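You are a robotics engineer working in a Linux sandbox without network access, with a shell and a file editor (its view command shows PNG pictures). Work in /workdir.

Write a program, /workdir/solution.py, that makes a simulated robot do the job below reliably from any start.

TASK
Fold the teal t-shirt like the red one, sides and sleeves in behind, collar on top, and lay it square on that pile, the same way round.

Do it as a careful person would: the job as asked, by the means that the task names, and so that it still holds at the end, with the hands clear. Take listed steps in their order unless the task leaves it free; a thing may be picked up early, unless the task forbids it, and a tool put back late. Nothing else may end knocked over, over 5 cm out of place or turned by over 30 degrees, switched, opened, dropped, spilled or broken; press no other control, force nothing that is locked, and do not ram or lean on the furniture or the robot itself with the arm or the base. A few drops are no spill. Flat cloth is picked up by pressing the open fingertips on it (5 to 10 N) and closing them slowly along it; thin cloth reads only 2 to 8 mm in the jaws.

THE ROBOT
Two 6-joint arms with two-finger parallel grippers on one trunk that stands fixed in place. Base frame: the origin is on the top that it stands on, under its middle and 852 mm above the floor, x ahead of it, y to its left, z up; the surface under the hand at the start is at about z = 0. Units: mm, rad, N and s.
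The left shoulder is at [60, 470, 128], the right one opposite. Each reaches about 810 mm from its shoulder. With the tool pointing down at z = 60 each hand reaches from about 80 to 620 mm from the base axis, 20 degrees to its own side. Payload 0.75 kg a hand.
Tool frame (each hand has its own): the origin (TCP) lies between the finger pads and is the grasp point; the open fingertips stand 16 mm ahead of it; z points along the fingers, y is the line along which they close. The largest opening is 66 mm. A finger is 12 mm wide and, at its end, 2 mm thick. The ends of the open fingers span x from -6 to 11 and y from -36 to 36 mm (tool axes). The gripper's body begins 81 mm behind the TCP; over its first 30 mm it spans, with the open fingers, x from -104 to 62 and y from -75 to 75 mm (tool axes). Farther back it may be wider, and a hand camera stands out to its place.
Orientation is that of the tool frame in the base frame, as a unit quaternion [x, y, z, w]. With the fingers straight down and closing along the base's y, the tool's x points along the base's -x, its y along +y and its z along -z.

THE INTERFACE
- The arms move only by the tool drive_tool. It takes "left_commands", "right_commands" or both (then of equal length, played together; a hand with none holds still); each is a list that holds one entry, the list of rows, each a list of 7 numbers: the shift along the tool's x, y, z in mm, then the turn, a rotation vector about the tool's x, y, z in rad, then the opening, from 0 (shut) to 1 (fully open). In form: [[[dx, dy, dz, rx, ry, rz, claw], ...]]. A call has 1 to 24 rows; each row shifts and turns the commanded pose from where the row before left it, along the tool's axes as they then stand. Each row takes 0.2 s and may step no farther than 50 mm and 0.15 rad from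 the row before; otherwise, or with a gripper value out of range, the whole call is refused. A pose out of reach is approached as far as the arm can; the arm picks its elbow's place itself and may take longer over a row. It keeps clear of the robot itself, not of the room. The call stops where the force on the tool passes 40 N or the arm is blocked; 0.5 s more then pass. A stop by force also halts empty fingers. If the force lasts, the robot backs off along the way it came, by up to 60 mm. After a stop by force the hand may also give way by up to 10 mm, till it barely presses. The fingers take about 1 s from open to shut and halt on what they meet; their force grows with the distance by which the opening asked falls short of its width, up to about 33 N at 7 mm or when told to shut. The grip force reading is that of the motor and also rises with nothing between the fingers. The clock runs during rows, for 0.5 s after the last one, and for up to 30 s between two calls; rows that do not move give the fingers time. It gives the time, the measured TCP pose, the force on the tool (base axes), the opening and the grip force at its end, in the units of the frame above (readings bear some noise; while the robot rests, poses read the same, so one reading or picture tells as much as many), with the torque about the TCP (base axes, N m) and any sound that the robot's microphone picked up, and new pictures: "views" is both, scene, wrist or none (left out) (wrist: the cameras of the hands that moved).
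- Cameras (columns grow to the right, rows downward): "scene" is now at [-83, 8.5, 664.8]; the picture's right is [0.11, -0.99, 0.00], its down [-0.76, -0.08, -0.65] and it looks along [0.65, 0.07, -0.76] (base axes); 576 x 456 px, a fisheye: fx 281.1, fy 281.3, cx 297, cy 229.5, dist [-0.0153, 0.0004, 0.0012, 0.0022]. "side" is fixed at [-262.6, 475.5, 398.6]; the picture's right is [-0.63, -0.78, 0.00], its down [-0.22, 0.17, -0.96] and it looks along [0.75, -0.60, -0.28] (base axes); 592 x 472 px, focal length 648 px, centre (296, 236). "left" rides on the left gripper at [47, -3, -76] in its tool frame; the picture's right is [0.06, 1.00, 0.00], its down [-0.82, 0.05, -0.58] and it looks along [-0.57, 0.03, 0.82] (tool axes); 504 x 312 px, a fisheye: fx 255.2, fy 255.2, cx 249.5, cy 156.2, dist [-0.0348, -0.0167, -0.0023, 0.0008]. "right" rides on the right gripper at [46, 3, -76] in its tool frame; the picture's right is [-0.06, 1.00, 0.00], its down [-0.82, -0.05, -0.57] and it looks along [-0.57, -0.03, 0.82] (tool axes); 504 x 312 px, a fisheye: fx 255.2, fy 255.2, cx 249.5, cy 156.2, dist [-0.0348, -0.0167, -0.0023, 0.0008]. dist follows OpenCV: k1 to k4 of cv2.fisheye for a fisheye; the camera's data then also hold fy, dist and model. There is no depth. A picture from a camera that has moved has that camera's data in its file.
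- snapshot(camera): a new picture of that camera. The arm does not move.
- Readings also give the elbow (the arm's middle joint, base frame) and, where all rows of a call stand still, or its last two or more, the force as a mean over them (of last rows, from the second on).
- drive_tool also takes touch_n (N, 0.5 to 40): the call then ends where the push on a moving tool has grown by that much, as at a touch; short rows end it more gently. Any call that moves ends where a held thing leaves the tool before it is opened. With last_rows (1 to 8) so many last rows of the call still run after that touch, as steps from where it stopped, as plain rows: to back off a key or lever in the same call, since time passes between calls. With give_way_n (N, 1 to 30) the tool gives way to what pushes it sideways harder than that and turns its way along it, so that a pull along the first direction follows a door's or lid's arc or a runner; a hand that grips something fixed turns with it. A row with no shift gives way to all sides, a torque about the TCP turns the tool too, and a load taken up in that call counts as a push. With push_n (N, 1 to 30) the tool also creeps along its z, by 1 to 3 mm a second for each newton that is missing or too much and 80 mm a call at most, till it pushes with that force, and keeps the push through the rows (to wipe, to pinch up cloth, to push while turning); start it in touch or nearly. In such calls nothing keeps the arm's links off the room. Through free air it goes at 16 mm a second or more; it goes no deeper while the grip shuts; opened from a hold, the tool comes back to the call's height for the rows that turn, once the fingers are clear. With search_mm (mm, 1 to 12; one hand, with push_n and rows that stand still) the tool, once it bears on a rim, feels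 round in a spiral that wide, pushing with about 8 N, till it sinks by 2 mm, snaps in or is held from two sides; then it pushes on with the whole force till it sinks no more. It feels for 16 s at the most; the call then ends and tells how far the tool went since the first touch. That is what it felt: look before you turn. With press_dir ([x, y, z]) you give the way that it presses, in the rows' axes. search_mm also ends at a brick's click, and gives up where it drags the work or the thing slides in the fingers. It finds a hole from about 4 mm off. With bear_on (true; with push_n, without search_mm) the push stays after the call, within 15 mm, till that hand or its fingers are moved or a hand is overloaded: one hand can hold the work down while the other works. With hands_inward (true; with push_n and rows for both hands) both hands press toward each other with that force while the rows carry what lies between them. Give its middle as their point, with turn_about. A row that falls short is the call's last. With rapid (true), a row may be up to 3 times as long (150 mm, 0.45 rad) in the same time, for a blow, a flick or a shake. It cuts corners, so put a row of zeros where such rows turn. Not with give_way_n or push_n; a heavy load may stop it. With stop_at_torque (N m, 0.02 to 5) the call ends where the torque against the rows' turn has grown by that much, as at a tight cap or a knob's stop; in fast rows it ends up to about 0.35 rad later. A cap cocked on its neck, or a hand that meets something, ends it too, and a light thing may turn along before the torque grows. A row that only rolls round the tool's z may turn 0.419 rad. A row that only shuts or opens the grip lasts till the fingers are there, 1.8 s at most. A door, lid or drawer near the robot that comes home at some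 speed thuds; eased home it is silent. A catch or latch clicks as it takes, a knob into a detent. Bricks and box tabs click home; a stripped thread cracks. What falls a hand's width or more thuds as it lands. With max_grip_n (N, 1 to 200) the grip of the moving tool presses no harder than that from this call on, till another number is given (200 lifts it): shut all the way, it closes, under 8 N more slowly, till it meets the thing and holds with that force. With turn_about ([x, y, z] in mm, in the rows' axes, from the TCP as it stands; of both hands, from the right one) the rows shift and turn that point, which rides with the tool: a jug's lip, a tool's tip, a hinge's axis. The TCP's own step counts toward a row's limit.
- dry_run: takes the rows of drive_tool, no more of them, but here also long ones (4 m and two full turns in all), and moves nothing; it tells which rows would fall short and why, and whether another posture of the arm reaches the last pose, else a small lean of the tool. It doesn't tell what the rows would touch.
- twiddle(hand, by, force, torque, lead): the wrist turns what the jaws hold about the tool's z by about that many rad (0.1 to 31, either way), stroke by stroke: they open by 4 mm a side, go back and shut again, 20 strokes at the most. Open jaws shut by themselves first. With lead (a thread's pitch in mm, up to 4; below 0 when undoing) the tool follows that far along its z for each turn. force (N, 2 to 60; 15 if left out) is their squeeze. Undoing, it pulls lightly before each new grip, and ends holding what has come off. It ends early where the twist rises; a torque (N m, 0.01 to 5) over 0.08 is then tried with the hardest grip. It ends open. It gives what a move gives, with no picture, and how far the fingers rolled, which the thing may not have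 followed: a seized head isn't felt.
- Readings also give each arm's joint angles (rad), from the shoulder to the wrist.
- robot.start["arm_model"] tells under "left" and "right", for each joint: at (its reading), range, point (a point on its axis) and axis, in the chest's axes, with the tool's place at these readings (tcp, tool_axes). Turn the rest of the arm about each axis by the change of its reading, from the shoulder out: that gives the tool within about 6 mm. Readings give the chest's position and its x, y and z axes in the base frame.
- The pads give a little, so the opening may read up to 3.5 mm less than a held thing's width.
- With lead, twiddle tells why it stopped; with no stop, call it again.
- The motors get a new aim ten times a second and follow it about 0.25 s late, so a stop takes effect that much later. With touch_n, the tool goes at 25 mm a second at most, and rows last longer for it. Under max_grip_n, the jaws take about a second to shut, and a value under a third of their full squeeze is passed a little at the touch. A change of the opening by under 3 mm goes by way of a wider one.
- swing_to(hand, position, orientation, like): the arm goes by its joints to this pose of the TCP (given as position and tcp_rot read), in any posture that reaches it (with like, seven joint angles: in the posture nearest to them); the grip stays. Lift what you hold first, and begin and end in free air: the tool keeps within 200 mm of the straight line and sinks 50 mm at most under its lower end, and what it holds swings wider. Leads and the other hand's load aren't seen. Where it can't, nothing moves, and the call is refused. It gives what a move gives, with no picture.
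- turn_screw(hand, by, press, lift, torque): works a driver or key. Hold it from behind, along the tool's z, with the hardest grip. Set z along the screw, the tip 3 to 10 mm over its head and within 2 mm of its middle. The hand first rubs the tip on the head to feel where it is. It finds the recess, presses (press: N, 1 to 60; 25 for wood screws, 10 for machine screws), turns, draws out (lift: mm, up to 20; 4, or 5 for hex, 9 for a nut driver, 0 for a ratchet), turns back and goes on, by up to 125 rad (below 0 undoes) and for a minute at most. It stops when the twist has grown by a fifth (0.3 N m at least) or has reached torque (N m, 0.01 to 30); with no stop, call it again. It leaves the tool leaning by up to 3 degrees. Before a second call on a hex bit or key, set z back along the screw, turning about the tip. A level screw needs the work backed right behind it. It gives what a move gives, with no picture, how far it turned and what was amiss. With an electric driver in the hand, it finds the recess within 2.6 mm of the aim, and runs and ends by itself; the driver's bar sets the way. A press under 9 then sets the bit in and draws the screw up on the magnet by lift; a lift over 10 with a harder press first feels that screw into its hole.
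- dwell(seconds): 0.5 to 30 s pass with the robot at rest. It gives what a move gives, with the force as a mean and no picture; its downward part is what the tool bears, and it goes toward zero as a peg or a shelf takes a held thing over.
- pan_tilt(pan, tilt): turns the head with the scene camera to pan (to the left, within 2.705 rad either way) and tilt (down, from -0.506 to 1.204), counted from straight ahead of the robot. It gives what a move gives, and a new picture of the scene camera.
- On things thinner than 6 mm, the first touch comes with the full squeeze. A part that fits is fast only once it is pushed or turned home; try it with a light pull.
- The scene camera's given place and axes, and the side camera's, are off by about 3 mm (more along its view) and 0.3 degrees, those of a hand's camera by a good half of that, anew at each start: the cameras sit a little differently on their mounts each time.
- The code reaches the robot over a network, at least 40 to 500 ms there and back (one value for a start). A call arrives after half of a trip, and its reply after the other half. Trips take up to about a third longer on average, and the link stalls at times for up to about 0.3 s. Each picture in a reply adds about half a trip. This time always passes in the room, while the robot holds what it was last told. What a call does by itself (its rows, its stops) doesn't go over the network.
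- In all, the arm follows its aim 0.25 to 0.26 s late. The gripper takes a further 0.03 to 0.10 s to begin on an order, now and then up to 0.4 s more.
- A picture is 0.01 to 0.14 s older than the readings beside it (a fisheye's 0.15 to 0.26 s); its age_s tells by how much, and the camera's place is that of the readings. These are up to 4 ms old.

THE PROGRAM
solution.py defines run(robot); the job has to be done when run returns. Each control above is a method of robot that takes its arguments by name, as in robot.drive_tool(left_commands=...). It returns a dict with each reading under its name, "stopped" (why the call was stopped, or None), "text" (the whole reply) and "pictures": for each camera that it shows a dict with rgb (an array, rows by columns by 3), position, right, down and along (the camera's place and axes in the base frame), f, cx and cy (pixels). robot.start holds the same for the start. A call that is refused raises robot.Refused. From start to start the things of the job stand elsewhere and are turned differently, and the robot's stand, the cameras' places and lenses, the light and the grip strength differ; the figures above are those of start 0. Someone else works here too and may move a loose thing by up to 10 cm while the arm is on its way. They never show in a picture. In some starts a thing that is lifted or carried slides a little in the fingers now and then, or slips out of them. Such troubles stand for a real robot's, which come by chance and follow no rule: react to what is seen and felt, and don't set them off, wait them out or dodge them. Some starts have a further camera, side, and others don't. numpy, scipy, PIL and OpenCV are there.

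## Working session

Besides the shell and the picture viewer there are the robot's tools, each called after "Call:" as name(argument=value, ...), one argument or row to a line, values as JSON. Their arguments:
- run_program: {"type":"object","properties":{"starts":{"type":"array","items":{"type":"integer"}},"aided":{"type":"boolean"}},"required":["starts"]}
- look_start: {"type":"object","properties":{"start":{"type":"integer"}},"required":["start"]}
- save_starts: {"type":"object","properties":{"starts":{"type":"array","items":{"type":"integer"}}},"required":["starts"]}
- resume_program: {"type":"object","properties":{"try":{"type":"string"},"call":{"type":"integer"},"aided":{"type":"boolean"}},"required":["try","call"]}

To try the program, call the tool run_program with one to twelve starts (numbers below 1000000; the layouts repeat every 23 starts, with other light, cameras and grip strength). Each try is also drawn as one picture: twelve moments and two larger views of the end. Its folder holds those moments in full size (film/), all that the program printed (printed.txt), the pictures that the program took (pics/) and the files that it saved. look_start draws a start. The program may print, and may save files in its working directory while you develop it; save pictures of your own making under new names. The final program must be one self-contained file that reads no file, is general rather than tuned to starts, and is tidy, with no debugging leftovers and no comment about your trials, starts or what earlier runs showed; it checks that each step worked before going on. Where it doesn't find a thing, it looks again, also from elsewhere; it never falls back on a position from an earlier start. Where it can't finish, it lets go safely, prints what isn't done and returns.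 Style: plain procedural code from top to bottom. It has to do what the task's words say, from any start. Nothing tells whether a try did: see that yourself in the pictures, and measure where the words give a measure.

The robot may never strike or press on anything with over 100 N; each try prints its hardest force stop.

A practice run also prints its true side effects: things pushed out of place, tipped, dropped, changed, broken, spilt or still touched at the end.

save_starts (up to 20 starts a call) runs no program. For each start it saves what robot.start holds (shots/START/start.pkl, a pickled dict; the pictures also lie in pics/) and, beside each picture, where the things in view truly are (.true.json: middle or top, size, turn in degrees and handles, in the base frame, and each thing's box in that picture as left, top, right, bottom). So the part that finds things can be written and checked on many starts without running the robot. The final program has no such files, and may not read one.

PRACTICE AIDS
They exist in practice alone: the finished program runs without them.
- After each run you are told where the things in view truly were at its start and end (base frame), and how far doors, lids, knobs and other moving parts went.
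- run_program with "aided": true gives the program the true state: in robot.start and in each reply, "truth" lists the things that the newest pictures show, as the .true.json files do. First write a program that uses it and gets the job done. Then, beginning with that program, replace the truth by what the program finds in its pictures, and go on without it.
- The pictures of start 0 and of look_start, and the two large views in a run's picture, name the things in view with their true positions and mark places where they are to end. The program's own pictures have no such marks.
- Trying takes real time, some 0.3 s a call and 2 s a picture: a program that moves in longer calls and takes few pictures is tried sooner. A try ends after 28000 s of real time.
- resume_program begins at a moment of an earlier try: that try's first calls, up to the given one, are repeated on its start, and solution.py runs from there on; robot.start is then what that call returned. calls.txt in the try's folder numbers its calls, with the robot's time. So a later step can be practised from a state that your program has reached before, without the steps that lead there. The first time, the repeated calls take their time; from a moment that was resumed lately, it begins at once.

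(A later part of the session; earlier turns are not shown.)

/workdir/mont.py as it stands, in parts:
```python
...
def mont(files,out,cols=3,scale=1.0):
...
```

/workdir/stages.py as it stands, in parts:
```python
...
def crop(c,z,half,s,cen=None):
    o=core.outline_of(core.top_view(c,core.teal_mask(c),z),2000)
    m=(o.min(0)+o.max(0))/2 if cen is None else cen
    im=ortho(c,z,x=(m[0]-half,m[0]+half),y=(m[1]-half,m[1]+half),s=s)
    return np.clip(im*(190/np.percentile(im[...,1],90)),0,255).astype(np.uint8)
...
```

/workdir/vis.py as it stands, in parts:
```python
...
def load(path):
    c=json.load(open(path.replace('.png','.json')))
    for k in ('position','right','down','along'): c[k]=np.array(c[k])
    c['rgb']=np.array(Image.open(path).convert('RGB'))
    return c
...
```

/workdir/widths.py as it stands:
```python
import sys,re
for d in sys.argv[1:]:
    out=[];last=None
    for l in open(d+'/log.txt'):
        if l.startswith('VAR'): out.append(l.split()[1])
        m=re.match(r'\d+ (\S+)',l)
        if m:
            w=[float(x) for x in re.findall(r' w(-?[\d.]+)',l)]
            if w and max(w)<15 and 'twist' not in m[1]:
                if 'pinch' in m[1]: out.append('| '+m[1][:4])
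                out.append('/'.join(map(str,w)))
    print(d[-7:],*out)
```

```bash
cd /workdir && cat dev.py && cat e8.py
```

```text
import pickle, inspect
DEVLOG=[]
def dev_log(reply,paths):
    tag='/'.join(f.function for f in inspect.stack(0)[2:4][::-1])
    s=f"{reply['clock']:.0f} {tag}"
    rec={'tag':tag,'clock':reply['clock']}
    for h in paths:
        a=arms[h]
        s+=f" | {h[0]} {a['pose'][:3].round().astype(int)} e{(fingertips(h)-a['pose'][:3]).round().astype(int)} F{np.round(reply[h+'_contact_force']).astype(int)} w{reply[h+'_width']}"
        rec[h]=(a['angles']-a['offsets'][:6],np.array(reply[h+'_joint angles'])[JOINTS],a['pose'])
    DEVLOG.append(rec)
    open('log.txt','a').write(s+' '+str(reply['stopped'] or '')+''.join(l for l in reply['text'].split('\n') if 'short' in l or 'leant' in l)+'\n')
    pickle.dump(DEVLOG,open('devlog.pkl','wb'))
def dev_snap(robot,*names):
    for n in names:
        try: robot.snapshot(camera=n)
        except Exception as e: pass
def dev_save(name,**kw):
    a={h:{k:(v if k!='reply' else {x:y for x,y in v.items() if x!='pictures'}) for k,v in arms[h].items()} for h in HANDS}
    pickle.dump((a,seen,kw),open(name+'.pkl','wb'))
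    open('log.txt','a').write(f"SAVED {name} at {arms['left']['reply']['clock']}\n")
def dev_load(path):
    a,s,kw=pickle.load(open(path,'rb'));arms.update(a);seen.update(s);return kw
def dev_print(*a):
    open('log.txt','a').write(' '.join(map(str,a))+'\n')
def dev_truth():
    for t in arms['left']['reply'].get('truth',[]):
        if 'teal' in t['name']: dev_print('TRUTH',t)
np.set_printoptions(precision=2,suppress=True,legacy='1.25')
def dev_variant():
    import os
    for k in range(1000):
        try:
            os.mkdir(f'/workdir/var/{k}');return k
        except FileExistsError: pass

V={}
def pinch(robot, grips, top=5.0):
    def at(p,z,press=0):
        q=p.copy();q[2]=z;q[7]=press;return q
    move(robot,{h:[in_reach(h,at(p,90))] for h,(p,_) in grips.items()})
    move(robot,{h:[at(p,top+18)] for h,(p,_) in grips.items()},step=25)
    move(robot,{h:[at(p,-2,6)] for h,(p,_) in grips.items()},step=9,rest=1)
    move(robot,{h:[changed(h,sh,fingertips(h)[2]-6,0,7)] for h,(p,sh) in grips.items()},grip=6,rest=1)

def edge_grip(e,out,yaw,d,g,tilt,lean=0):
    return (pose(e+out*(g-d)/2,0,yaw,d+g,lean-out*tilt),-out*((d+g)/2-2))

def side_fold(robot,sh,hand,half,parts):
    up=sh['up'];out=left_of(up)*SIDE[hand];a=heading(up);o=sh['outline'];d=22
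    grips={};R={}
    for h,part in parts.items():
        p=sh['hem']+up*(22 if part=='hem' else sh['cuff']-18);e=crossing(o,p,out)
        grips[h]=edge_grip(p+out*e,out,a,d,12,V['tilt']);R[h]=e-d-half-(2 if part=='hem' else 10)
    pinch(robot,grips)
    paths={h:[] for h in grips}
    for t in np.linspace(0,1,11):
        for h in grips:
            r=R[h]
            q=changed(h,-out*r*(1-np.cos(np.pi*t)),height=5+(0.75*r)*np.sin(np.pi*t)+8*(1-t)+t*(6 if parts[h]=='hem' else 10))
            q[4:6]=(1-t)*q[4:6]+t*out*(V['hl'] if parts[h]=='hem' else 0)
            paths[h].append(in_reach(h,q,limit=max(EASY_REACH,FULL_REACH-100*t)))
    move(robot,paths,step=22)
    z={h:arms[h]['pose'][2] for h in grips}
    lift={h:(13*V['hl'] if parts[h]=='hem' else 0) for h in grips}
    move(robot,{h:[in_reach(h,q) for q in (changed(h,-out*8,z[h]+lift[h],24),changed(h,-out*35,z[h]+8+lift[h],24),changed(h,-out*40,70,24))] for h in grips},step=15,grip=6)

def strip(o,up):
    mid=inside_points(o).mean(0)
    mid,up,w=side_lines(o,mid,up,130)
    hem=mid-up*crossing(o,mid,-up,25)
    return {'hem':hem,'up':up,'widths':w,'length':((o-hem)@up).max(),'neck':crossing(o,hem,up,10)}

def spot(lie,s,t):
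    return lie['hem']+lie['up']*s+left_of(lie['up'])*t

def reach(hand,p):
    return np.linalg.norm(p-(arms[hand]['shoulder']+arms[hand]['offsets'][6:])[:2])

def pile_gap(pile,pts):
    d=pts-pile['middle']
    return np.maximum(abs(d@pile['up'])-pile['length']/2,abs(d@left_of(pile['up']))-pile['width']/2).min()

def lie_cost(lie,sh,hand,pile,local):
    other='left' if hand=='right' else 'right';sg=SIDE[hand]
    pts=lie['hem']+local@np.array([lie['up'],left_of(lie['up'])])
    c=[reach(other,spot(lie,22,sg*(sh['width']/2-5)))-570,reach(hand,spot(lie,sh['cuff']-18,sg*(sh['span']/2-20)))-570,
       120-spot(lie,22,sg*sh['width']/2)[0],115-lie['hem'][0],pts[:,0].max()-(595 if hand=='right' else 545),(35 if hand=='right' else 12)-pile_gap(pile,pts),
       (abs(heading(lie['up']))-(0.35 if hand=='right' else 0.15))*200]
    if V['seq']:
        c=[130-lie['hem'][0],120-pts[:,0].min(),pts[:,0].max()-550,35-pile_gap(pile,pts),abs(spot(lie,390,0)[1])-55,abs(lie['hem'][1])-70,(abs(heading(lie['up']))-.2)*200]
    return np.maximum(c,0).sum(),np.maximum(np.array(c)+10,0).sum()

def bring(robot,sh,hand,pile):
    local=(sh['outline'][::15]-sh['hem'])@np.array([sh['up'],left_of(sh['up'])]).T
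    now=lie_cost(sh,sh,hand,pile,local)[0]
    if now<8: return False
    lies=[{'hem':np.array([x,y],float),'up':toward(a)} for x in range(120,200,10) for y in range(-50,200,10) for a in np.arange(-.3,.31,.05)]
    goal=min(lies,key=lambda l:lie_cost(l,sh,hand,pile,local)[1]+0.03*sum(np.linalg.norm(spot(l,s,0)-spot(sh,s,0)) for s in (0,400)))
    dev_print('bring',now,goal,lie_cost(goal,sh,hand,pile,local))
    at={'left':(295,165),'right':(295,-165)} if hand=='right' else {'left':(55,-65),'right':(305,-65)}
    def P(lie,h,z,f=0): return in_reach(h,pose(spot(lie,*at[h]),z,heading(lie['up'])-SIDE[h]*np.pi/2,45,press=f),-SIDE[h]*left_of(lie['up']))
    move(robot,{h:[P(sh,h,90),P(sh,h,30)] for h in HANDS})
    move(robot,{h:[P(sh,h,0,3)] for h in HANDS},step=9,rest=1)
    z={h:fingertips(h)[2]-5 for h in HANDS}
    move(robot,{h:[P(goal,h,z[h],3)] for h in HANDS},step=12,rest=1)
    move(robot,{h:[P(goal,h,60)] for h in HANDS},step=20)
    return True

def half_shirt(sh,o):
    up=sh['up']
    for _ in range(2):
        v=left_of(up);m=inside_points(o).mean(0);b=m-up*crossing(o,m,-up,20)
        S=np.linspace(35,180,9);e=[crossing(o,b+up*s,v) for s in S];k,c=np.polyfit(S,e,1)
        up=unit(up+v*k);p=b+v*c+up*60-left_of(up)*sh['width']/2
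    return dict(sh,up=up,hem=p-up*crossing(o,p+left_of(up)*70,-up,20),outline=o)


def half_fold(robot,o,st):
    up=st['up'];v=left_of(up);a=heading(up);d,g=24,12
    grips={};travel={}
    for h in HANDS:
        out=v*SIDE[h];p=st['hem']+up*25
        p=p+out*(crossing(o,p,out)-22);e=p-up*crossing(o,p,-up)
        grips[h]=edge_grip(e,-up,a-SIDE[h]*np.pi/2,d,g,.12,-out*0.55)
        travel[h]=st['neck']-V['short']-(e-st['hem'])@up-2*d
    pinch(robot,grips,12)
    paths={h:[] for h in grips}
    for t in np.linspace(0,1,13):
        for h in grips:
            r=travel[h]/2
            q=changed(h,up*r*(1-np.cos(np.pi*t))+v*SIDE[h]*3*t,height=13+0.72*r*np.sin(np.pi*t)+t*10)
            q[4:6]=-v*SIDE[h]*0.55+up*.12*(1-t)
            paths[h].append(in_reach(h,q))
    move(robot,paths,step=28)
    move(robot,{h:[in_reach(h,q) for q in (changed(h,up*8,22,24),changed(h,up*35,28,24),changed(h,up*35,80,24))] for h in grips},step=15,grip=6)

def packet(o,up):
    view=cv2.fillPoly(np.zeros(MAP_SIZE,np.uint8),[cv2.convexHull(np.round(o-MAP_CORNER)[:,::-1].astype(np.int32))],1)
    o=outline_of(view)
    mid=inside_points(o).mean(0)
    mid,up,w=side_lines(o,mid,up,55)
    n=crossing(o,mid,-up,15);L=((o-mid)@up).max()+n
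    pk={'middle':mid+up*(L/2-n),'up':up,'width':w.mean(),'length':L};dev_print('packet',pk)
    return dict(pk,outline=o)

def twist(robot,pk,pile):
    a0=heading(pk['up']);rot=(.25-np.pi-a0)/2
    goal=next(p for p in (np.array([325.,y]) for y in range(-15,200,5)) if pile_gap(pile,p[None])>135)
    for c in (pk['middle'],goal):
        def P(h,t,z,f=0):
            ph=SIDE[h]*np.pi/2+rot*(t-.5)
            return in_reach(h,pose(c+(goal-c)*t+toward(ph)*(V['rho']+3*t),z,ph-np.pi*SIDE[h],V['to'],-toward(ph)*0.45,f))
        hs=HANDS
        move(robot,{h:[P(h,0,70),P(h,0,40)] for h in hs})
        move(robot,{h:[P(h,0,5,V['tf'])] for h in hs},step=9,rest=1)
        z={h:fingertips(h)[2]-5 for h in hs}
        move(robot,{h:[P(h,t,z[h],V['tf']) for t in np.linspace(0,1,13)[1:]]+[P(h,1,70)] for h in hs},step=20,turn=0.145)
        if c is not goal: move(robot,{h:[pose(goal+[0,100*SIDE[h]],80,-SIDE[h]*np.pi/2,V['to'],(0,-.45*SIDE[h]))] for h in hs})
    return toward(a0+2*rot)

def flip(robot,pk,pile):
    o,mid,up=pk['outline'],pk['middle'],-pk['up'];v=left_of(up);a=heading(up);d=V['fd']
    grips={}
    for h in HANDS:
        out=v*SIDE[h];p=mid+out*(pk['width']/2-V['fi']);e=p+up*crossing(o,p,up)
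        q,sf=edge_grip(e,up,a-SIDE[h]*np.pi/2,d,14,.15,-out*0.55);grips[h]=(in_reach(h,q,-out,580),sf)
    pinch(robot,grips,25)
    c0=(arms['left']['pose'][:2]+arms['right']['pose'][:2])/2;off={h:arms[h]['pose'][:2]-c0 for h in HANDS}
    S=pk['length']-d
    goal=next(p for p in (np.array([385.,y]) for y in range(-30,200,5)) if pile_gap(pile,p[None])>175)
    far=goal+up*(pk['length']/2+10)
    def P(h,c,z,ln=0): return in_reach(h,pose(c+off[h]*1.04,z,a-SIDE[h]*np.pi/2,0,-v*SIDE[h]*0.55+up*ln))
    move(robot,{h:[changed(h,height=25),P(h,c0-up*5,90),P(h,c0-up*10,S*.85),P(h,c0,S+25),P(h,far,S+25)] for h in HANDS},step=20,views='scene')
    dev_snap(robot,'side')
    move(robot,{h:[P(h,far-up*15,S+3),P(h,far-up*S*.45,S*.8),P(h,far-up*S*.85,S*.42),P(h,far-up*(S+8),30),P(h,far-up*(S+14),16)] for h in HANDS},step=18)
    dev_snap(robot,'side')
    move(robot,{h:[changed(h,-up*9,16,28),changed(h,-up*32,26,28),changed(h,-up*32,80,28)] for h in HANDS},step=15,grip=6)
    return up

def carry(robot,pk,pile):
    o,mid,up=pk['outline'],pk['middle'],pk['up'];H=V['H'];h='right';v=left_of(up)
    rot=wrap(heading(pile['up'])-heading(up))
    rel=wrap(heading(pile['middle']-80*pile['up']-72*left_of(pile['up'])-arms[h]['shoulder'][:2])-heading(pile['up']))
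    if V['diag']:
        out=-toward(heading(up)+np.arctan2(pk['width'],pk['length']));p=mid;d=34;a=heading(out)+(1 if rel<.73 else -1)*np.pi/2
    elif rel>.6:
        out=-up;p=mid-v*(crossing(o,mid-up*70,-v)-18);d=28;a=heading(up)+np.pi/2
    else:
        out=-v;p=mid-up*(crossing(o,mid-v*60,-up)-20);d=28;a=heading(up)
    a=1+wrap(a-1)
    e=p+out*crossing(o,p,out,5)
    pinch(robot,{h:edge_grip(e,out,a,d,14,.2)},25)
    G=e-out*d-mid;g0=unit(G);g1=toward(heading(g0)+rot);out=toward(heading(out)+rot)
    back=40;L=np.linalg.norm(G)+back
    A0=mid-g0*back;A1=pile['middle']-g1*back;D=np.linalg.norm(A1-A0)
    from scipy.interpolate import CubicHermiteSpline
    sp=CubicHermiteSpline([0,1],[A0,A1],[g0*D*.8,g1*D*1.2]);path=[changed(h,height=30)]
    for t in np.linspace(0,1,21)[1:]:
        g=unit(sp(t,1));z=np.interp(t*D,[0,35,D-100,D],[70,H,H,62])
        path.append(in_reach(h,pose(sp(t)+g*(L-max(0,z-62)*.25),z,a+wrap(heading(g)-heading(g0)),0)))
    dev_print('PATH',np.array(path)[:,:4].round(2).tolist())
    for part in (path[:9],path[9:15],path[15:]):
        move(robot,{h:part},step=22,views='scene');dev_truth()
    sw=0.3 if V['diag'] else 1
    move(robot,{h:[changed(h,out*3,54),changed(h,out*12*sw,54,28),changed(h,out*28*sw,66,28),changed(h,out*15*sw,120,28)]},step=15,grip=6)

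def run(robot):
    try: run2(robot)
    except Exception as e:
        import traceback;dev_print(traceback.format_exc());print(repr(e)[:80])

def run2(robot):
    k=dev_variant()%12
    V.update(seq=0,tilt=.07,hl=[.4,0][k//6],short=[8,18][k//3%2],fd=[24,32][k//2%2],fi=[20,32][k//4%2],
             tf=[1,3][k//6],rho=[66,76][k//2%2],to=[50,25][k//4%2],diag=k%2,H=[115,135][k//3%2])
    dev_print('VAR',k,V);print(k)
    set_up(robot)
    robot.pan_tilt(pan=0,tilt=1.05)
    calibrate(robot)
    o=look(robot);sh=flat_shirt(o);dev_print(sh);sh['outline']=o
    pile=find_pile(seen['scene'])
    if bring(robot,sh,'right',pile):
        o=look(robot);sh=flat_shirt(o);dev_print(sh);sh['outline']=o
    for hand,other in (HANDS[::-1],HANDS):
        if hand=='left' and bring(robot,sh,'left',pile): sh=half_shirt(sh,look(robot))
        side_fold(robot,sh,hand,90,{hand:'cuff',other:'hem'})
        if hand=='right': sh=half_shirt(sh,look(robot));dev_truth()
    o=look(robot,4,10);dev_truth()
    st=strip(o,sh['up']);dev_print(st)
    dev_save('s0',sh=sh)
    half_fold(robot,o,st)
    pk=packet(look(robot,5,18),st['up']);dev_truth()
    dev_save('s1',sh=sh)
    up=twist(robot,pk,pile)
    pk=packet(look(robot,5,18),up);dev_truth()
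    dev_save('s2',sh=sh)
    up=flip(robot,pk,pile)
    pk=packet(look(robot,5,18),up);dev_truth();dev_snap(robot,'side')
    dev_save('s3',sh=sh)
    pile=find_pile(seen['scene']);dev_print('pile',pile['middle'],pile['up'])
    carry(robot,pk,pile)
    pk=packet(look(robot,46,59),pile['up']);dev_truth();dev_snap(robot,'side','right')
    dev_save('s4',sh=sh)
```

```bash
cd /workdir && cat e7.py; cat show.sh; cat stages.py; cat fake2.py
```

```text
V={}
def pinch(robot, grips, top=5.0):
    def at(p,z,press=0):
        q=p.copy();q[2]=z;q[7]=press;return q
    move(robot,{h:[in_reach(h,at(p,90))] for h,(p,_) in grips.items()})
    move(robot,{h:[at(p,top+18)] for h,(p,_) in grips.items()},step=25)
    move(robot,{h:[at(p,-2,6)] for h,(p,_) in grips.items()},step=9,rest=1)
    move(robot,{h:[changed(h,sh,fingertips(h)[2]-6,0,7)] for h,(p,sh) in grips.items()},grip=6,rest=1)

def edge_grip(e,out,yaw,d,g,tilt,lean=0):
    return (pose(e+out*(g-d)/2,0,yaw,d+g,lean-out*tilt),-out*((d+g)/2-2))

def side_fold(robot,sh,hand,half,parts):
    up=sh['up'];out=left_of(up)*SIDE[hand];a=heading(up);o=sh['outline'];d=22
    grips={};R={}
    for h,part in parts.items():
        p=sh['hem']+up*(22 if part=='hem' else sh['cuff']-18);e=crossing(o,p,out)
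        grips[h]=edge_grip(p+out*e,out,a,d,12,V['tilt']);R[h]=e-d-half-(2 if part=='hem' else 10)
    pinch(robot,grips)
    paths={h:[] for h in grips}
    for t in np.linspace(0,1,11):
        for h in grips:
            r=R[h]
            q=changed(h,-out*r*(1-np.cos(np.pi*t)),height=5+(0.75*r)*np.sin(np.pi*t)+8*(1-t)+t*(6 if parts[h]=='hem' else 10))
            q[4:6]=(1-t)*q[4:6]+t*out*(V['hl'] if parts[h]=='hem' else 0)
            paths[h].append(in_reach(h,q,limit=max(EASY_REACH,FULL_REACH-100*t)))
    move(robot,paths,step=22)
    z={h:arms[h]['pose'][2] for h in grips}
    lift={h:(13*V['hl'] if parts[h]=='hem' else 0) for h in grips}
    move(robot,{h:[in_reach(h,q) for q in (changed(h,-out*8,z[h]+lift[h],24),changed(h,-out*35,z[h]+8+lift[h],24),changed(h,-out*40,70,24))] for h in grips},step=15,grip=6)

def strip(o,up):
    mid=inside_points(o).mean(0)
    mid,up,w=side_lines(o,mid,up,130)
    hem=mid-up*crossing(o,mid,-up,25)
    return {'hem':hem,'up':up,'widths':w,'length':((o-hem)@up).max(),'neck':crossing(o,hem,up,10)}

def spot(lie,s,t):
    return lie['hem']+lie['up']*s+left_of(lie['up'])*t

def reach(hand,p):
    return np.linalg.norm(p-(arms[hand]['shoulder']+arms[hand]['offsets'][6:])[:2])

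def pile_gap(pile,pts):
    d=pts-pile['middle']
    return np.maximum(abs(d@pile['up'])-pile['length']/2,abs(d@left_of(pile['up']))-pile['width']/2).min()

def lie_cost(lie,sh,hand,pile,local):
    other='left' if hand=='right' else 'right';sg=SIDE[hand]
    pts=lie['hem']+local@np.array([lie['up'],left_of(lie['up'])])
    c=[reach(other,spot(lie,22,sg*(sh['width']/2-5)))-570,reach(hand,spot(lie,sh['cuff']-18,sg*(sh['span']/2-20)))-570,
       120-spot(lie,22,sg*sh['width']/2)[0],115-lie['hem'][0],pts[:,0].max()-(595 if hand=='right' else 545),(35 if hand=='right' else 12)-pile_gap(pile,pts),
       (abs(heading(lie['up']))-(0.35 if hand=='right' else 0.15))*200]
    if V['seq']:
        c=[130-lie['hem'][0],120-pts[:,0].min(),pts[:,0].max()-550,35-pile_gap(pile,pts),abs(spot(lie,390,0)[1])-55,abs(lie['hem'][1])-70,(abs(heading(lie['up']))-.2)*200]
    return np.maximum(c,0).sum(),np.maximum(np.array(c)+10,0).sum()

def bring(robot,sh,hand,pile):
    local=(sh['outline'][::15]-sh['hem'])@np.array([sh['up'],left_of(sh['up'])]).T
    now=lie_cost(sh,sh,hand,pile,local)[0]
    if now<8: return False
    lies=[{'hem':np.array([x,y],float),'up':toward(a)} for x in range(120,200,10) for y in range(-50,200,10) for a in np.arange(-.3,.31,.05)]
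    goal=min(lies,key=lambda l:lie_cost(l,sh,hand,pile,local)[1]+0.03*sum(np.linalg.norm(spot(l,s,0)-spot(sh,s,0)) for s in (0,400)))
    dev_print('bring',now,goal,lie_cost(goal,sh,hand,pile,local))
    at={'left':(295,165),'right':(295,-165)} if hand=='right' else {'left':(55,-65),'right':(305,-65)}
    def P(lie,h,z,f=0): return in_reach(h,pose(spot(lie,*at[h]),z,heading(lie['up'])-SIDE[h]*np.pi/2,45,press=f),-SIDE[h]*left_of(lie['up']))
    move(robot,{h:[P(sh,h,90),P(sh,h,30)] for h in HANDS})
    move(robot,{h:[P(sh,h,0,3)] for h in HANDS},step=9,rest=1)
    z={h:fingertips(h)[2]-5 for h in HANDS}
    move(robot,{h:[P(goal,h,z[h],3)] for h in HANDS},step=12,rest=1)
    move(robot,{h:[P(goal,h,60)] for h in HANDS},step=20)
    return True

def half_shirt(sh,o):
    up=sh['up']
    for _ in range(2):
        v=left_of(up);m=inside_points(o).mean(0);b=m-up*crossing(o,m,-up,20)
        S=np.linspace(35,180,9);e=[crossing(o,b+up*s,v) for s in S];k,c=np.polyfit(S,e,1)
        up=unit(up+v*k);p=b+v*c+up*60-left_of(up)*sh['width']/2
    return dict(sh,up=up,hem=p-up*crossing(o,p+left_of(up)*70,-up,20),outline=o)


def collar_fold(robot,o,st):
    up=st['up'];v=left_of(up);a=heading(up);d,g=V['cd'],12
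    grips={};travel={}
    for h in HANDS:
        out=v*SIDE[h];p=st['hem']+up*(st['neck']-35)
        p=p+out*(crossing(o,p,out)-V['ci']);e=p+up*crossing(o,p,up)
        q,sf=edge_grip(e,up,a-SIDE[h]*np.pi/2,d,g,V['ct'],-out*0.5);grips[h]=(in_reach(h,q,-out,580),sf)
        travel[h]=2*((e-st['hem'])@up-d-(st['neck']/2-2))
    pinch(robot,grips,12)
    pull=max(0,165-st['hem'][0])
    move(robot,{h:[changed(h,height=14),in_reach(h,changed(h,up*pull,14))] for h in grips},step=15,views='wrist')
    paths={h:[] for h in grips}
    for t in np.linspace(0,1,13)[1:]:
        for h in grips:
            r=travel[h]/2
            q=changed(h,-up*r*(1-np.cos(np.pi*t)),height=14+V['ch']*r*np.sin(np.pi*t)+t*8)
            q[4:6]=-v*SIDE[h]*0.5+up*t*V['cl']
            paths[h].append(in_reach(h,q))
    move(robot,paths,step=28,views='wrist')
    dev_snap(robot,'side')
    move(robot,{h:[changed(h,-up*8,20,24),changed(h,-up*38,26,24),changed(h,-up*38,80,24)] for h in grips},step=15,grip=6)

def packet(o,up):
    view=cv2.fillPoly(np.zeros(MAP_SIZE,np.uint8),[cv2.convexHull(np.round(o-MAP_CORNER)[:,::-1].astype(np.int32))],1)
    o=outline_of(view)
    mid=inside_points(o).mean(0)
    mid,up,w=side_lines(o,mid,up,55)
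    n=crossing(o,mid,-up,15);L=((o-mid)@up).max()+n
    pk={'middle':mid+up*(L/2-n),'up':up,'width':w.mean(),'length':L};dev_print('packet',pk)
    return dict(pk,outline=o)

def twist(robot,pk,goal,ang):
    a0=heading(pk['up'])%(2*np.pi);c=pk['middle'];rot=ang-a0
    def P(t,z,f=0): return pose(c+(goal-c)*t,z,a0+rot*t,66,press=f)
    h='right'
    move(robot,{h:[P(0,100),P(0,40)]})
    move(robot,{h:[P(0,5,V['tf'])]},step=9,rest=1)
    z=fingertips(h)[2]-5
    move(robot,{h:[P(t,z,V['tf']) for t in np.linspace(0,1,25)[1:]]},step=20,turn=0.145)
    move(robot,{h:[P(1,70)]},step=20)

def ramp(pile):
    a=heading(pile['up'])+np.pi/4
    for b in sorted(np.arange(-.6,1,.05),key=abs):
        c=pile['middle']+285*toward(a+b)
        if reach('right',c)<550 and 250<c[0]<455: return c,heading(pile['up'])+1.8*b
    raise Trouble('no room')

def carry(robot,pk,pile):
    o,mid,up=pk['outline'],pk['middle'],pk['up'];d,H=V['gd'],105
    dg=np.arctan2(pk['width'],pk['length']);g0=-toward(heading(up)+dg);g1=-toward(heading(pile['up'])+dg)
    R=crossing(o,mid,g0,5);e=mid+g0*R;h='right'
    rot=wrap(heading(g1)-heading(g0))
    a=1.0-rot/2+wrap(heading(g0)+np.pi/2-(1.0-rot/2),np.pi)
    pinch(robot,{h:edge_grip(e,g0,a,d,14,V['gt'])},25)
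    back=50;L=R-d+back
    A0=mid-g0*back;A1=pile['middle']-g1*back;D=np.linalg.norm(A1-A0)
    from scipy.interpolate import CubicHermiteSpline
    sp=CubicHermiteSpline([0,1],[A0,A1],[g0*D*.9,g1*D*1.1]);path=[changed(h,height=30)]
    for t in np.linspace(0,1,21)[1:]:
        g=unit(sp(t,1));z=np.interp(t*D,[0,40,D-90,D],[60,H,H,62])
        path.append(in_reach(h,pose(sp(t)+g*L,z,a+wrap(heading(g)-heading(g0)),0)))
    move(robot,{h:path[:12]},step=20,views='scene')
    move(robot,{h:path[12:]},step=20,rest=1,views='scene')
    move(robot,{h:[changed(h,g1*3,54),changed(h,g1*12,54,28),changed(h,g1*28,66,28),changed(h,g1*15,120,28)]},step=15,grip=6)

def run(robot):
    k=dev_variant()%12
    V.update(seq=k%3,tilt=[.05,.1][k//3%2],hl=[.4,0][k//6],cd=[26,32][k//2%2],ci=[20,28][k%2],ch=.75,ct=[.12,.2][k//4%2],cl=[0,.25][k//6],
             tf=[1,3][k%2],gd=[36,30][k//2%2],gt=[.15,.25][k//6])
    dev_print('VAR',k,V);print(k)
    set_up(robot)
    robot.pan_tilt(pan=0,tilt=1.05)
    calibrate(robot)
    o=look(robot);sh=flat_shirt(o);dev_print(sh);sh['outline']=o
    pile=find_pile(seen['scene'])
    if bring(robot,sh,'right',pile):
        o=look(robot);sh=flat_shirt(o);dev_print(sh);sh['outline']=o
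    for hand,other in (HANDS[::-1],HANDS):
        if V['seq']==0:
            if hand=='left' and bring(robot,sh,'left',pile): sh=half_shirt(sh,look(robot))
            side_fold(robot,sh,hand,90,{hand:'cuff',other:'hem'})
        else:
            first,second=[('cuff','hem'),('hem','cuff')][V['seq']-1]
            side_fold(robot,sh,hand,90,{hand:first})
            sh['outline']=look(robot);dev_save('s0',sh=sh)
            side_fold(robot,sh,hand,90,{hand:second})
        if hand=='right': sh=half_shirt(sh,look(robot));dev_truth()
    o=look(robot,4,10);dev_truth()
    st=strip(o,sh['up']);dev_print(st)
    dev_save('s1',sh=sh)
    collar_fold(robot,o,st)
    pk=packet(look(robot,5,18),-st['up']);dev_truth();dev_snap(robot,'side')
    dev_save('s2',sh=sh)
    goal,ang=ramp(find_pile(seen['scene']));dev_print('ramp',goal,toward(ang))
    twist(robot,pk,goal,ang)
    pk=packet(look(robot,5,18),toward(ang));dev_truth();dev_snap(robot,'side')
    dev_save('s3',sh=sh)
    pile=find_pile(seen['scene']);dev_print('pile',pile['middle'],pile['up'])
    carry(robot,pk,pile)
    pk=packet(look(robot,46,59),pile['up']);dev_truth();dev_snap(robot,'side','right')
    dev_save('s4',sh=sh)

#!/bin/bash
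# show.sh RUN : montages ordered by variant
L=($(for d in runs/$1_start*; do echo "$(grep -m1 VAR $d/log.txt | cut -d' ' -f2) $d"; done | sort -n | cut -d' ' -f2))
python3 stages.py ${L[@]:0:6}; cp m1.png m2.png; [ ${#L[@]} -gt 6 ] && python3 stages.py ${L[@]:6:6}
python3 widths.py ${L[@]}
grep -H -E "stopped|short by|leant" runs/$1_start*/log.txt | sed 's/|.*w[0-9.]* //' | cut -c1-220 | head -20
import sys,glob,pickle,os
from vis import *
import core
from mont import mont
def crop(c,z,half,s,cen=None):
    o=core.outline_of(core.top_view(c,core.teal_mask(c),z),2000)
    m=(o.min(0)+o.max(0))/2 if cen is None else cen
    im=ortho(c,z,x=(m[0]-half,m[0]+half),y=(m[1]-half,m[1]+half),s=s)
    return np.clip(im*(190/np.percentile(im[...,1],90)),0,255).astype(np.uint8)
if __name__=='__main__':
    ims=[]
    for d in sys.argv[1:]:
        for n,z,half in (('s0',5,250),('s1',7,230),('s2',12,150),('s3',12,150),('s4',50,150)):
            if os.path.exists(f'{d}/{n}.pkl'): 
                im=crop(pickle.load(open(f'{d}/{n}.pkl','rb'))[1]['scene'],z,half,130/half)
                cv2.putText(im,d[-12:],(30,254),0,.5,(0,0,0))
            else: im=np.zeros((260,260,3),np.uint8)
            ims.append(im)
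    mont(ims,'m1.png',5)
"""Offline run with ideal outlines instead of pictures."""
import sys,os,numpy as np,cv2
from fake import Robot
os.makedirs('/tmp/f',exist_ok=True);os.chdir('/tmp/f');open('log.txt','w')
G={};exec(compile(open('/workdir/solution.py').read(),'/workdir/solution.py','exec'),G)
rf=G['rows_for'];G['_last']={}
def rows_for(h,p):
    o=rf(h,p);G['_last'][h]=o[1]['angles'];return o
G['rows_for']=rows_for;G['fit_offsets']=lambda *a:(np.zeros(9),0.2)
state={}
def poly(pts,o,a):
    u=G['toward'](a);P=o+np.array(pts,float)@np.array([u,G['left_of'](u)])
    v=cv2.fillPoly(np.zeros(G['MAP_SIZE'],np.uint8),[np.round(P-G['MAP_CORNER'])[:,::-1].astype(np.int32)],1)
    state['o']=G['outline_of'](v)
def after(name,f):
    g=G[name]
    def w(*a,**k):
        r=g(*a,**k);f(*a);return r
    G[name]=w
L=[(0,150),(232,151),(220,190),(301,238),(360,127),(395,50),(378,0)];S=[(0,90),(375,90),(395,50),(378,0)];m=lambda p:[(a,-b) for a,b in p[::-1]]
PK=[(-100,90),(80,90),(100,50),(82,0)]
after('side_fold',lambda r,sh,h,hf,p:(len(p)==2 or list(p.values())[0]==['','hem','cuff'][G['V']['seq']]) and poly((L if h=='right' else S)+m(S),np.array([127,-38]),.11))
after('half_fold',lambda *a:poly(PK+m(PK),np.array([405,-5]),.11))
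after('twist',lambda *a:poly(PK+m(PK),np.array([325,10]),.25-np.pi))
after('flip',lambda *a:poly(PK+m(PK),np.array([385,20]),.25))
lk=G['look']
def look(*a):
    o=lk(*a);return state.get('o',o)
G['look']=look
rb=Robot(int(sys.argv[1]));rb.arms=G['arms'];rb.G=G;G['run'](rb);print('time',rb.t)
```

```bash
cd /workdir && ls runs | grep -E "^00[89]" | tr '\n' ' '; cat mont.py vis.py; cat > st1.py <<'E'
import sys,glob,pickle,os
from stages import *
name,z,half,cols=sys.argv[1],float(sys.argv[2]),float(sys.argv[3]),int(sys.argv[4])
ims=[]
def var(d):
    for l in open(d+'/log.txt'):
        if l.startswith('VAR'): return int(l.split()[1])
    return 0
for r in sys.argv[5:]:
  for d in sorted([d for d in glob.glob(f'runs/{r}_*') if os.path.isdir(d)],key=var):
    if os.path.exists(f'{d}/{name}.pkl'):
        im=crop(pickle.load(open(f'{d}/{name}.pkl','rb'))[1]['scene'],z,half,130/half)
        cv2.putText(im,f'{var(d)} '+d[5:],(30,254),0,.5,(0,0,0));ims.append(im)
mont(ims,'m1.png',cols)
E
python3 st1.py s2 14 140 6 008 009; grep -h VAR runs/008*/log.txt runs/009*/log.txt | cut -c1-200
```

```text
008_start0 008_start11 008_start12 008_start16 008_start17 008_start2 008_start20 008_start3 008_start4 008_start6 008_start7 008_start8 009_start1 009_start10 009_start11 009_start14 009_start17 009_start19 009_start20 009_start21 009_start3 009_start4 009_start5 009_start8 import sys,numpy as np
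from PIL import Image, ImageDraw
def mont(files,out,cols=3,scale=1.0):
    ims=[Image.open(f).convert('RGB') if isinstance(f,str) else Image.fromarray(f) for f in files]
    w=max(i.width for i in ims);h=max(i.height for i in ims)
    rows=(len(ims)+cols-1)//cols
    M=Image.new('RGB',(w*cols,h*rows))
    for k,i in enumerate(ims):
        M.paste(i,((k%cols)*w,(k//cols)*h))
        ImageDraw.Draw(M).text(((k%cols)*w+3,(k//cols)*h+3),files[k][-40:] if isinstance(files[k],str) else str(k),fill=(255,255,0))
    if scale!=1: M=M.resize((int(M.width*scale),int(M.height*scale)),Image.LANCZOS)
    M.save(out)
if __name__=='__main__':
    mont(sys.argv[4:],sys.argv[1],int(sys.argv[2]),float(sys.argv[3]))
import numpy as np, cv2, json, pickle
from PIL import Image
def load(path):
    c=json.load(open(path.replace('.png','.json')))
    for k in ('position','right','down','along'): c[k]=np.array(c[k])
    c['rgb']=np.array(Image.open(path).convert('RGB'))
    return c
def project(c,P):
    d=np.asarray(P,float)-c['position']
    x,y,z=d@c['right'],d@c['down'],d@c['along']
    if c.get('model')=='fisheye':
        r=np.hypot(x,y)+1e-9; t=np.arctan2(r,z); k=c['dist']
        td=t*(1+k[0]*t**2+k[1]*t**4+k[2]*t**6+k[3]*t**8)
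        return np.stack([c['cx']+c['f']*td*x/r,c['cy']+c['fy']*td*y/r],-1)
    return np.stack([c['cx']+c['f']*x/z,c['cy']+c['f']*y/z],-1)
def ortho(c,z=0,x=(0,700),y=(-550,450),s=1.0,grid=True):
    X,Y=np.meshgrid(np.arange(x[1],x[0],-1/s),np.arange(y[1],y[0],-1/s),indexing='ij')
    uv=project(c,np.stack([X,Y,np.full_like(X,z)],-1)).astype(np.float32)
    im=cv2.remap(c['rgb'],uv[...,0],uv[...,1],cv2.INTER_CUBIC)
    if grid:
        o=im.copy()
        for gx in range(-1000,1000,50):
            cv2.line(o,(0,int((x[1]-gx)*s)),(im.shape[1],int((x[1]-gx)*s)),(255,255,255),1)
            cv2.line(o,(int((y[1]-gx)*s),0),(int((y[1]-gx)*s),im.shape[0]),(255,255,255),1)
        im=cv2.addWeighted(im,.85,o,.15,0)
        for gx in range(-1000,1000,100):
            cv2.putText(im,str(gx),(0,int((x[1]-gx)*s)),0,.4,(255,255,0))
            cv2.putText(im,str(gx),(int((y[1]-gx)*s),12),0,.4,(255,255,0))
    return im
def rays(c,uv):
    uv=np.asarray(uv,float)
    x=(uv[...,0]-c['cx'])/c['f'];y=(uv[...,1]-c['cy'])/c.get('fy',c['f'])
    if c.get('model')=='fisheye':
        td=np.hypot(x,y)+1e-9;t=td.copy();k=c['dist']
        for _ in range(12): t=td/(1+k[0]*t**2+k[1]*t**4+k[2]*t**6+k[3]*t**8)
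        x,y,z=x/td*np.sin(t),y/td*np.sin(t),np.cos(t)
    else: z=np.ones_like(x)
    return x[...,None]*c['right']+y[...,None]*c['down']+z[...,None]*c['along']
VAR 1 {'d': 17, 'hl': 0.3, 'cd': 26, 'ci': 20, 'ch': 0.75, 'tw': 1, 'ph': 0, 'rho': 0, 'tf': 3, 'gd': 36, 'H': 85}
VAR 7 {'d': 17, 'hl': 0.3, 'cd': 32, 'ci': 13, 'ch': 0.75, 'tw': 2, 'ph': 0, 'rho': 72, 'tf': 3, 'gd': 28, 'H': 85}
VAR 9 {'d': 17, 'hl': 0.6, 'cd': 26, 'ci': 13, 'ch': 0.75, 'tw': 2, 'ph': -0.7853981633974483, 'rho': 85, 'tf': 3, 'gd': 36, 'H': 85}
VAR 2 {'d': 22, 'hl': 0, 'cd': 32, 'ci': 20, 'ch': 0.75, 'tw': 1, 'ph': 0, 'rho': 0, 'tf': 1, 'gd': 28, 'H': 115}
VAR 5 {'d': 17, 'hl': 0, 'cd': 26, 'ci': 20, 'ch': 0.75, 'tw': 2, 'ph': 0, 'rho': 72, 'tf': 3, 'gd': 36, 'H': 85}
VAR 4 {'d': 22, 'hl': 0.3, 'cd': 26, 'ci': 20, 'ch': 0.75, 'tw': 2, 'ph': 0, 'rho': 72, 'tf': 1, 'gd': 36, 'H': 115}
VAR 10 {'d': 22, 'hl': 0.3, 'cd': 32, 'ci': 13, 'ch': 0.75, 'tw': 2, 'ph': -0.7853981633974483, 'rho': 85, 'tf': 1, 'gd': 28, 'H': 115}
VAR 8 {'d': 22, 'hl': 0, 'cd': 26, 'ci': 13, 'ch': 0.75, 'tw': 2, 'ph': -0.7853981633974483, 'rho': 85, 'tf': 1, 'gd': 36, 'H': 115}
VAR 3 {'d': 17, 'hl': 0.6, 'cd': 32, 'ci': 20, 'ch': 0.75, 'tw': 1, 'ph': 0, 'rho': 0, 'tf': 3, 'gd': 28, 'H': 85}
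VAR 11 {'d': 17, 'hl': 0, 'cd': 32, 'ci': 13, 'ch': 0.75, 'tw': 2, 'ph': -0.7853981633974483, 'rho': 85, 'tf': 3, 'gd': 28, 'H': 85}
VAR 0 {'d': 22, 'hl': 0.6, 'cd': 26, 'ci': 20, 'ch': 0.75, 'tw': 1, 'ph': 0, 'rho': 0, 'tf': 1, 'gd': 36, 'H': 115}
VAR 6 {'d': 22, 'hl': 0.6, 'cd': 32, 'ci': 13, 'ch': 0.75, 'tw': 2, 'ph': 0, 'rho': 72, 'tf': 1, 'gd': 28, 'H': 115}
VAR 10 {'seq': 1, 'tilt': 0.1, 'hl': 0, 'cd': 32, 'ci': 20, 'ch': 0.75, 'ct': 0.12, 'cl': 0.25, 'tf': 1, 'gd': 30, 'gt': 0.25}
VAR 9 {'seq': 0, 'tilt': 0.1, 'hl': 0, 'cd': 26, 'ci': 28, 'ch': 0.75, 'ct': 0.12, 'cl': 0.25, 'tf': 3, 'gd': 36, 'gt': 0.25}
VAR 5 {'seq': 2, 'tilt': 0.1, 'hl': 0.4, 'cd': 26, 'ci': 28, 'ch': 0.75, 'ct': 0.2, 'cl': 0, 'tf': 3, 'gd': 36, 'gt': 0.15}
VAR 7 {'seq': 1, 'tilt': 0.05, 'hl': 0, 'cd': 32, 'ci': 28, 'ch': 0.75, 'ct': 0.2, 'cl': 0.25, 'tf': 3, 'gd': 30, 'gt': 0.25}
VAR 3 {'seq': 0, 'tilt': 0.1, 'hl': 0.4, 'cd': 32, 'ci': 28, 'ch': 0.75, 'ct': 0.12, 'cl': 0, 'tf': 3, 'gd': 30, 'gt': 0.15}
VAR 4 {'seq': 1, 'tilt': 0.1, 'hl': 0.4, 'cd': 26, 'ci': 20, 'ch': 0.75, 'ct': 0.2, 'cl': 0, 'tf': 1, 'gd': 36, 'gt': 0.15}
VAR 11 {'seq': 2, 'tilt': 0.1, 'hl': 0, 'cd': 32, 'ci': 28, 'ch': 0.75, 'ct': 0.12, 'cl': 0.25, 'tf': 3, 'gd': 30, 'gt': 0.25}
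VAR 1 {'seq': 1, 'tilt': 0.05, 'hl': 0.4, 'cd': 26, 'ci': 28, 'ch': 0.75, 'ct': 0.12, 'cl': 0, 'tf': 3, 'gd': 36, 'gt': 0.15}
VAR 8 {'seq': 2, 'tilt': 0.05, 'hl': 0, 'cd': 26, 'ci': 20, 'ch': 0.75, 'ct': 0.12, 'cl': 0.25, 'tf': 1, 'gd': 36, 'gt': 0.25}
VAR 0 {'seq': 0, 'tilt': 0.05, 'hl': 0.4, 'cd': 26, 'ci': 20, 'ch': 0.75, 'ct': 0.12, 'cl': 0, 'tf': 1, 'gd': 36, 'gt': 0.15}
VAR 2 {'seq': 2, 'tilt': 0.05, 'hl': 0.4, 'cd': 32, 'ci': 20, 'ch': 0.75, 'ct': 0.12, 'cl': 0, 'tf': 1, 'gd': 30, 'gt': 0.15}
VAR 6 {'seq': 0, 'tilt': 0.05, 'hl': 0, 'cd': 32, 'ci': 20, 'ch': 0.75, 'ct': 0.2, 'cl': 0.25, 'tf': 1, 'gd': 30, 'gt': 0.25}
```

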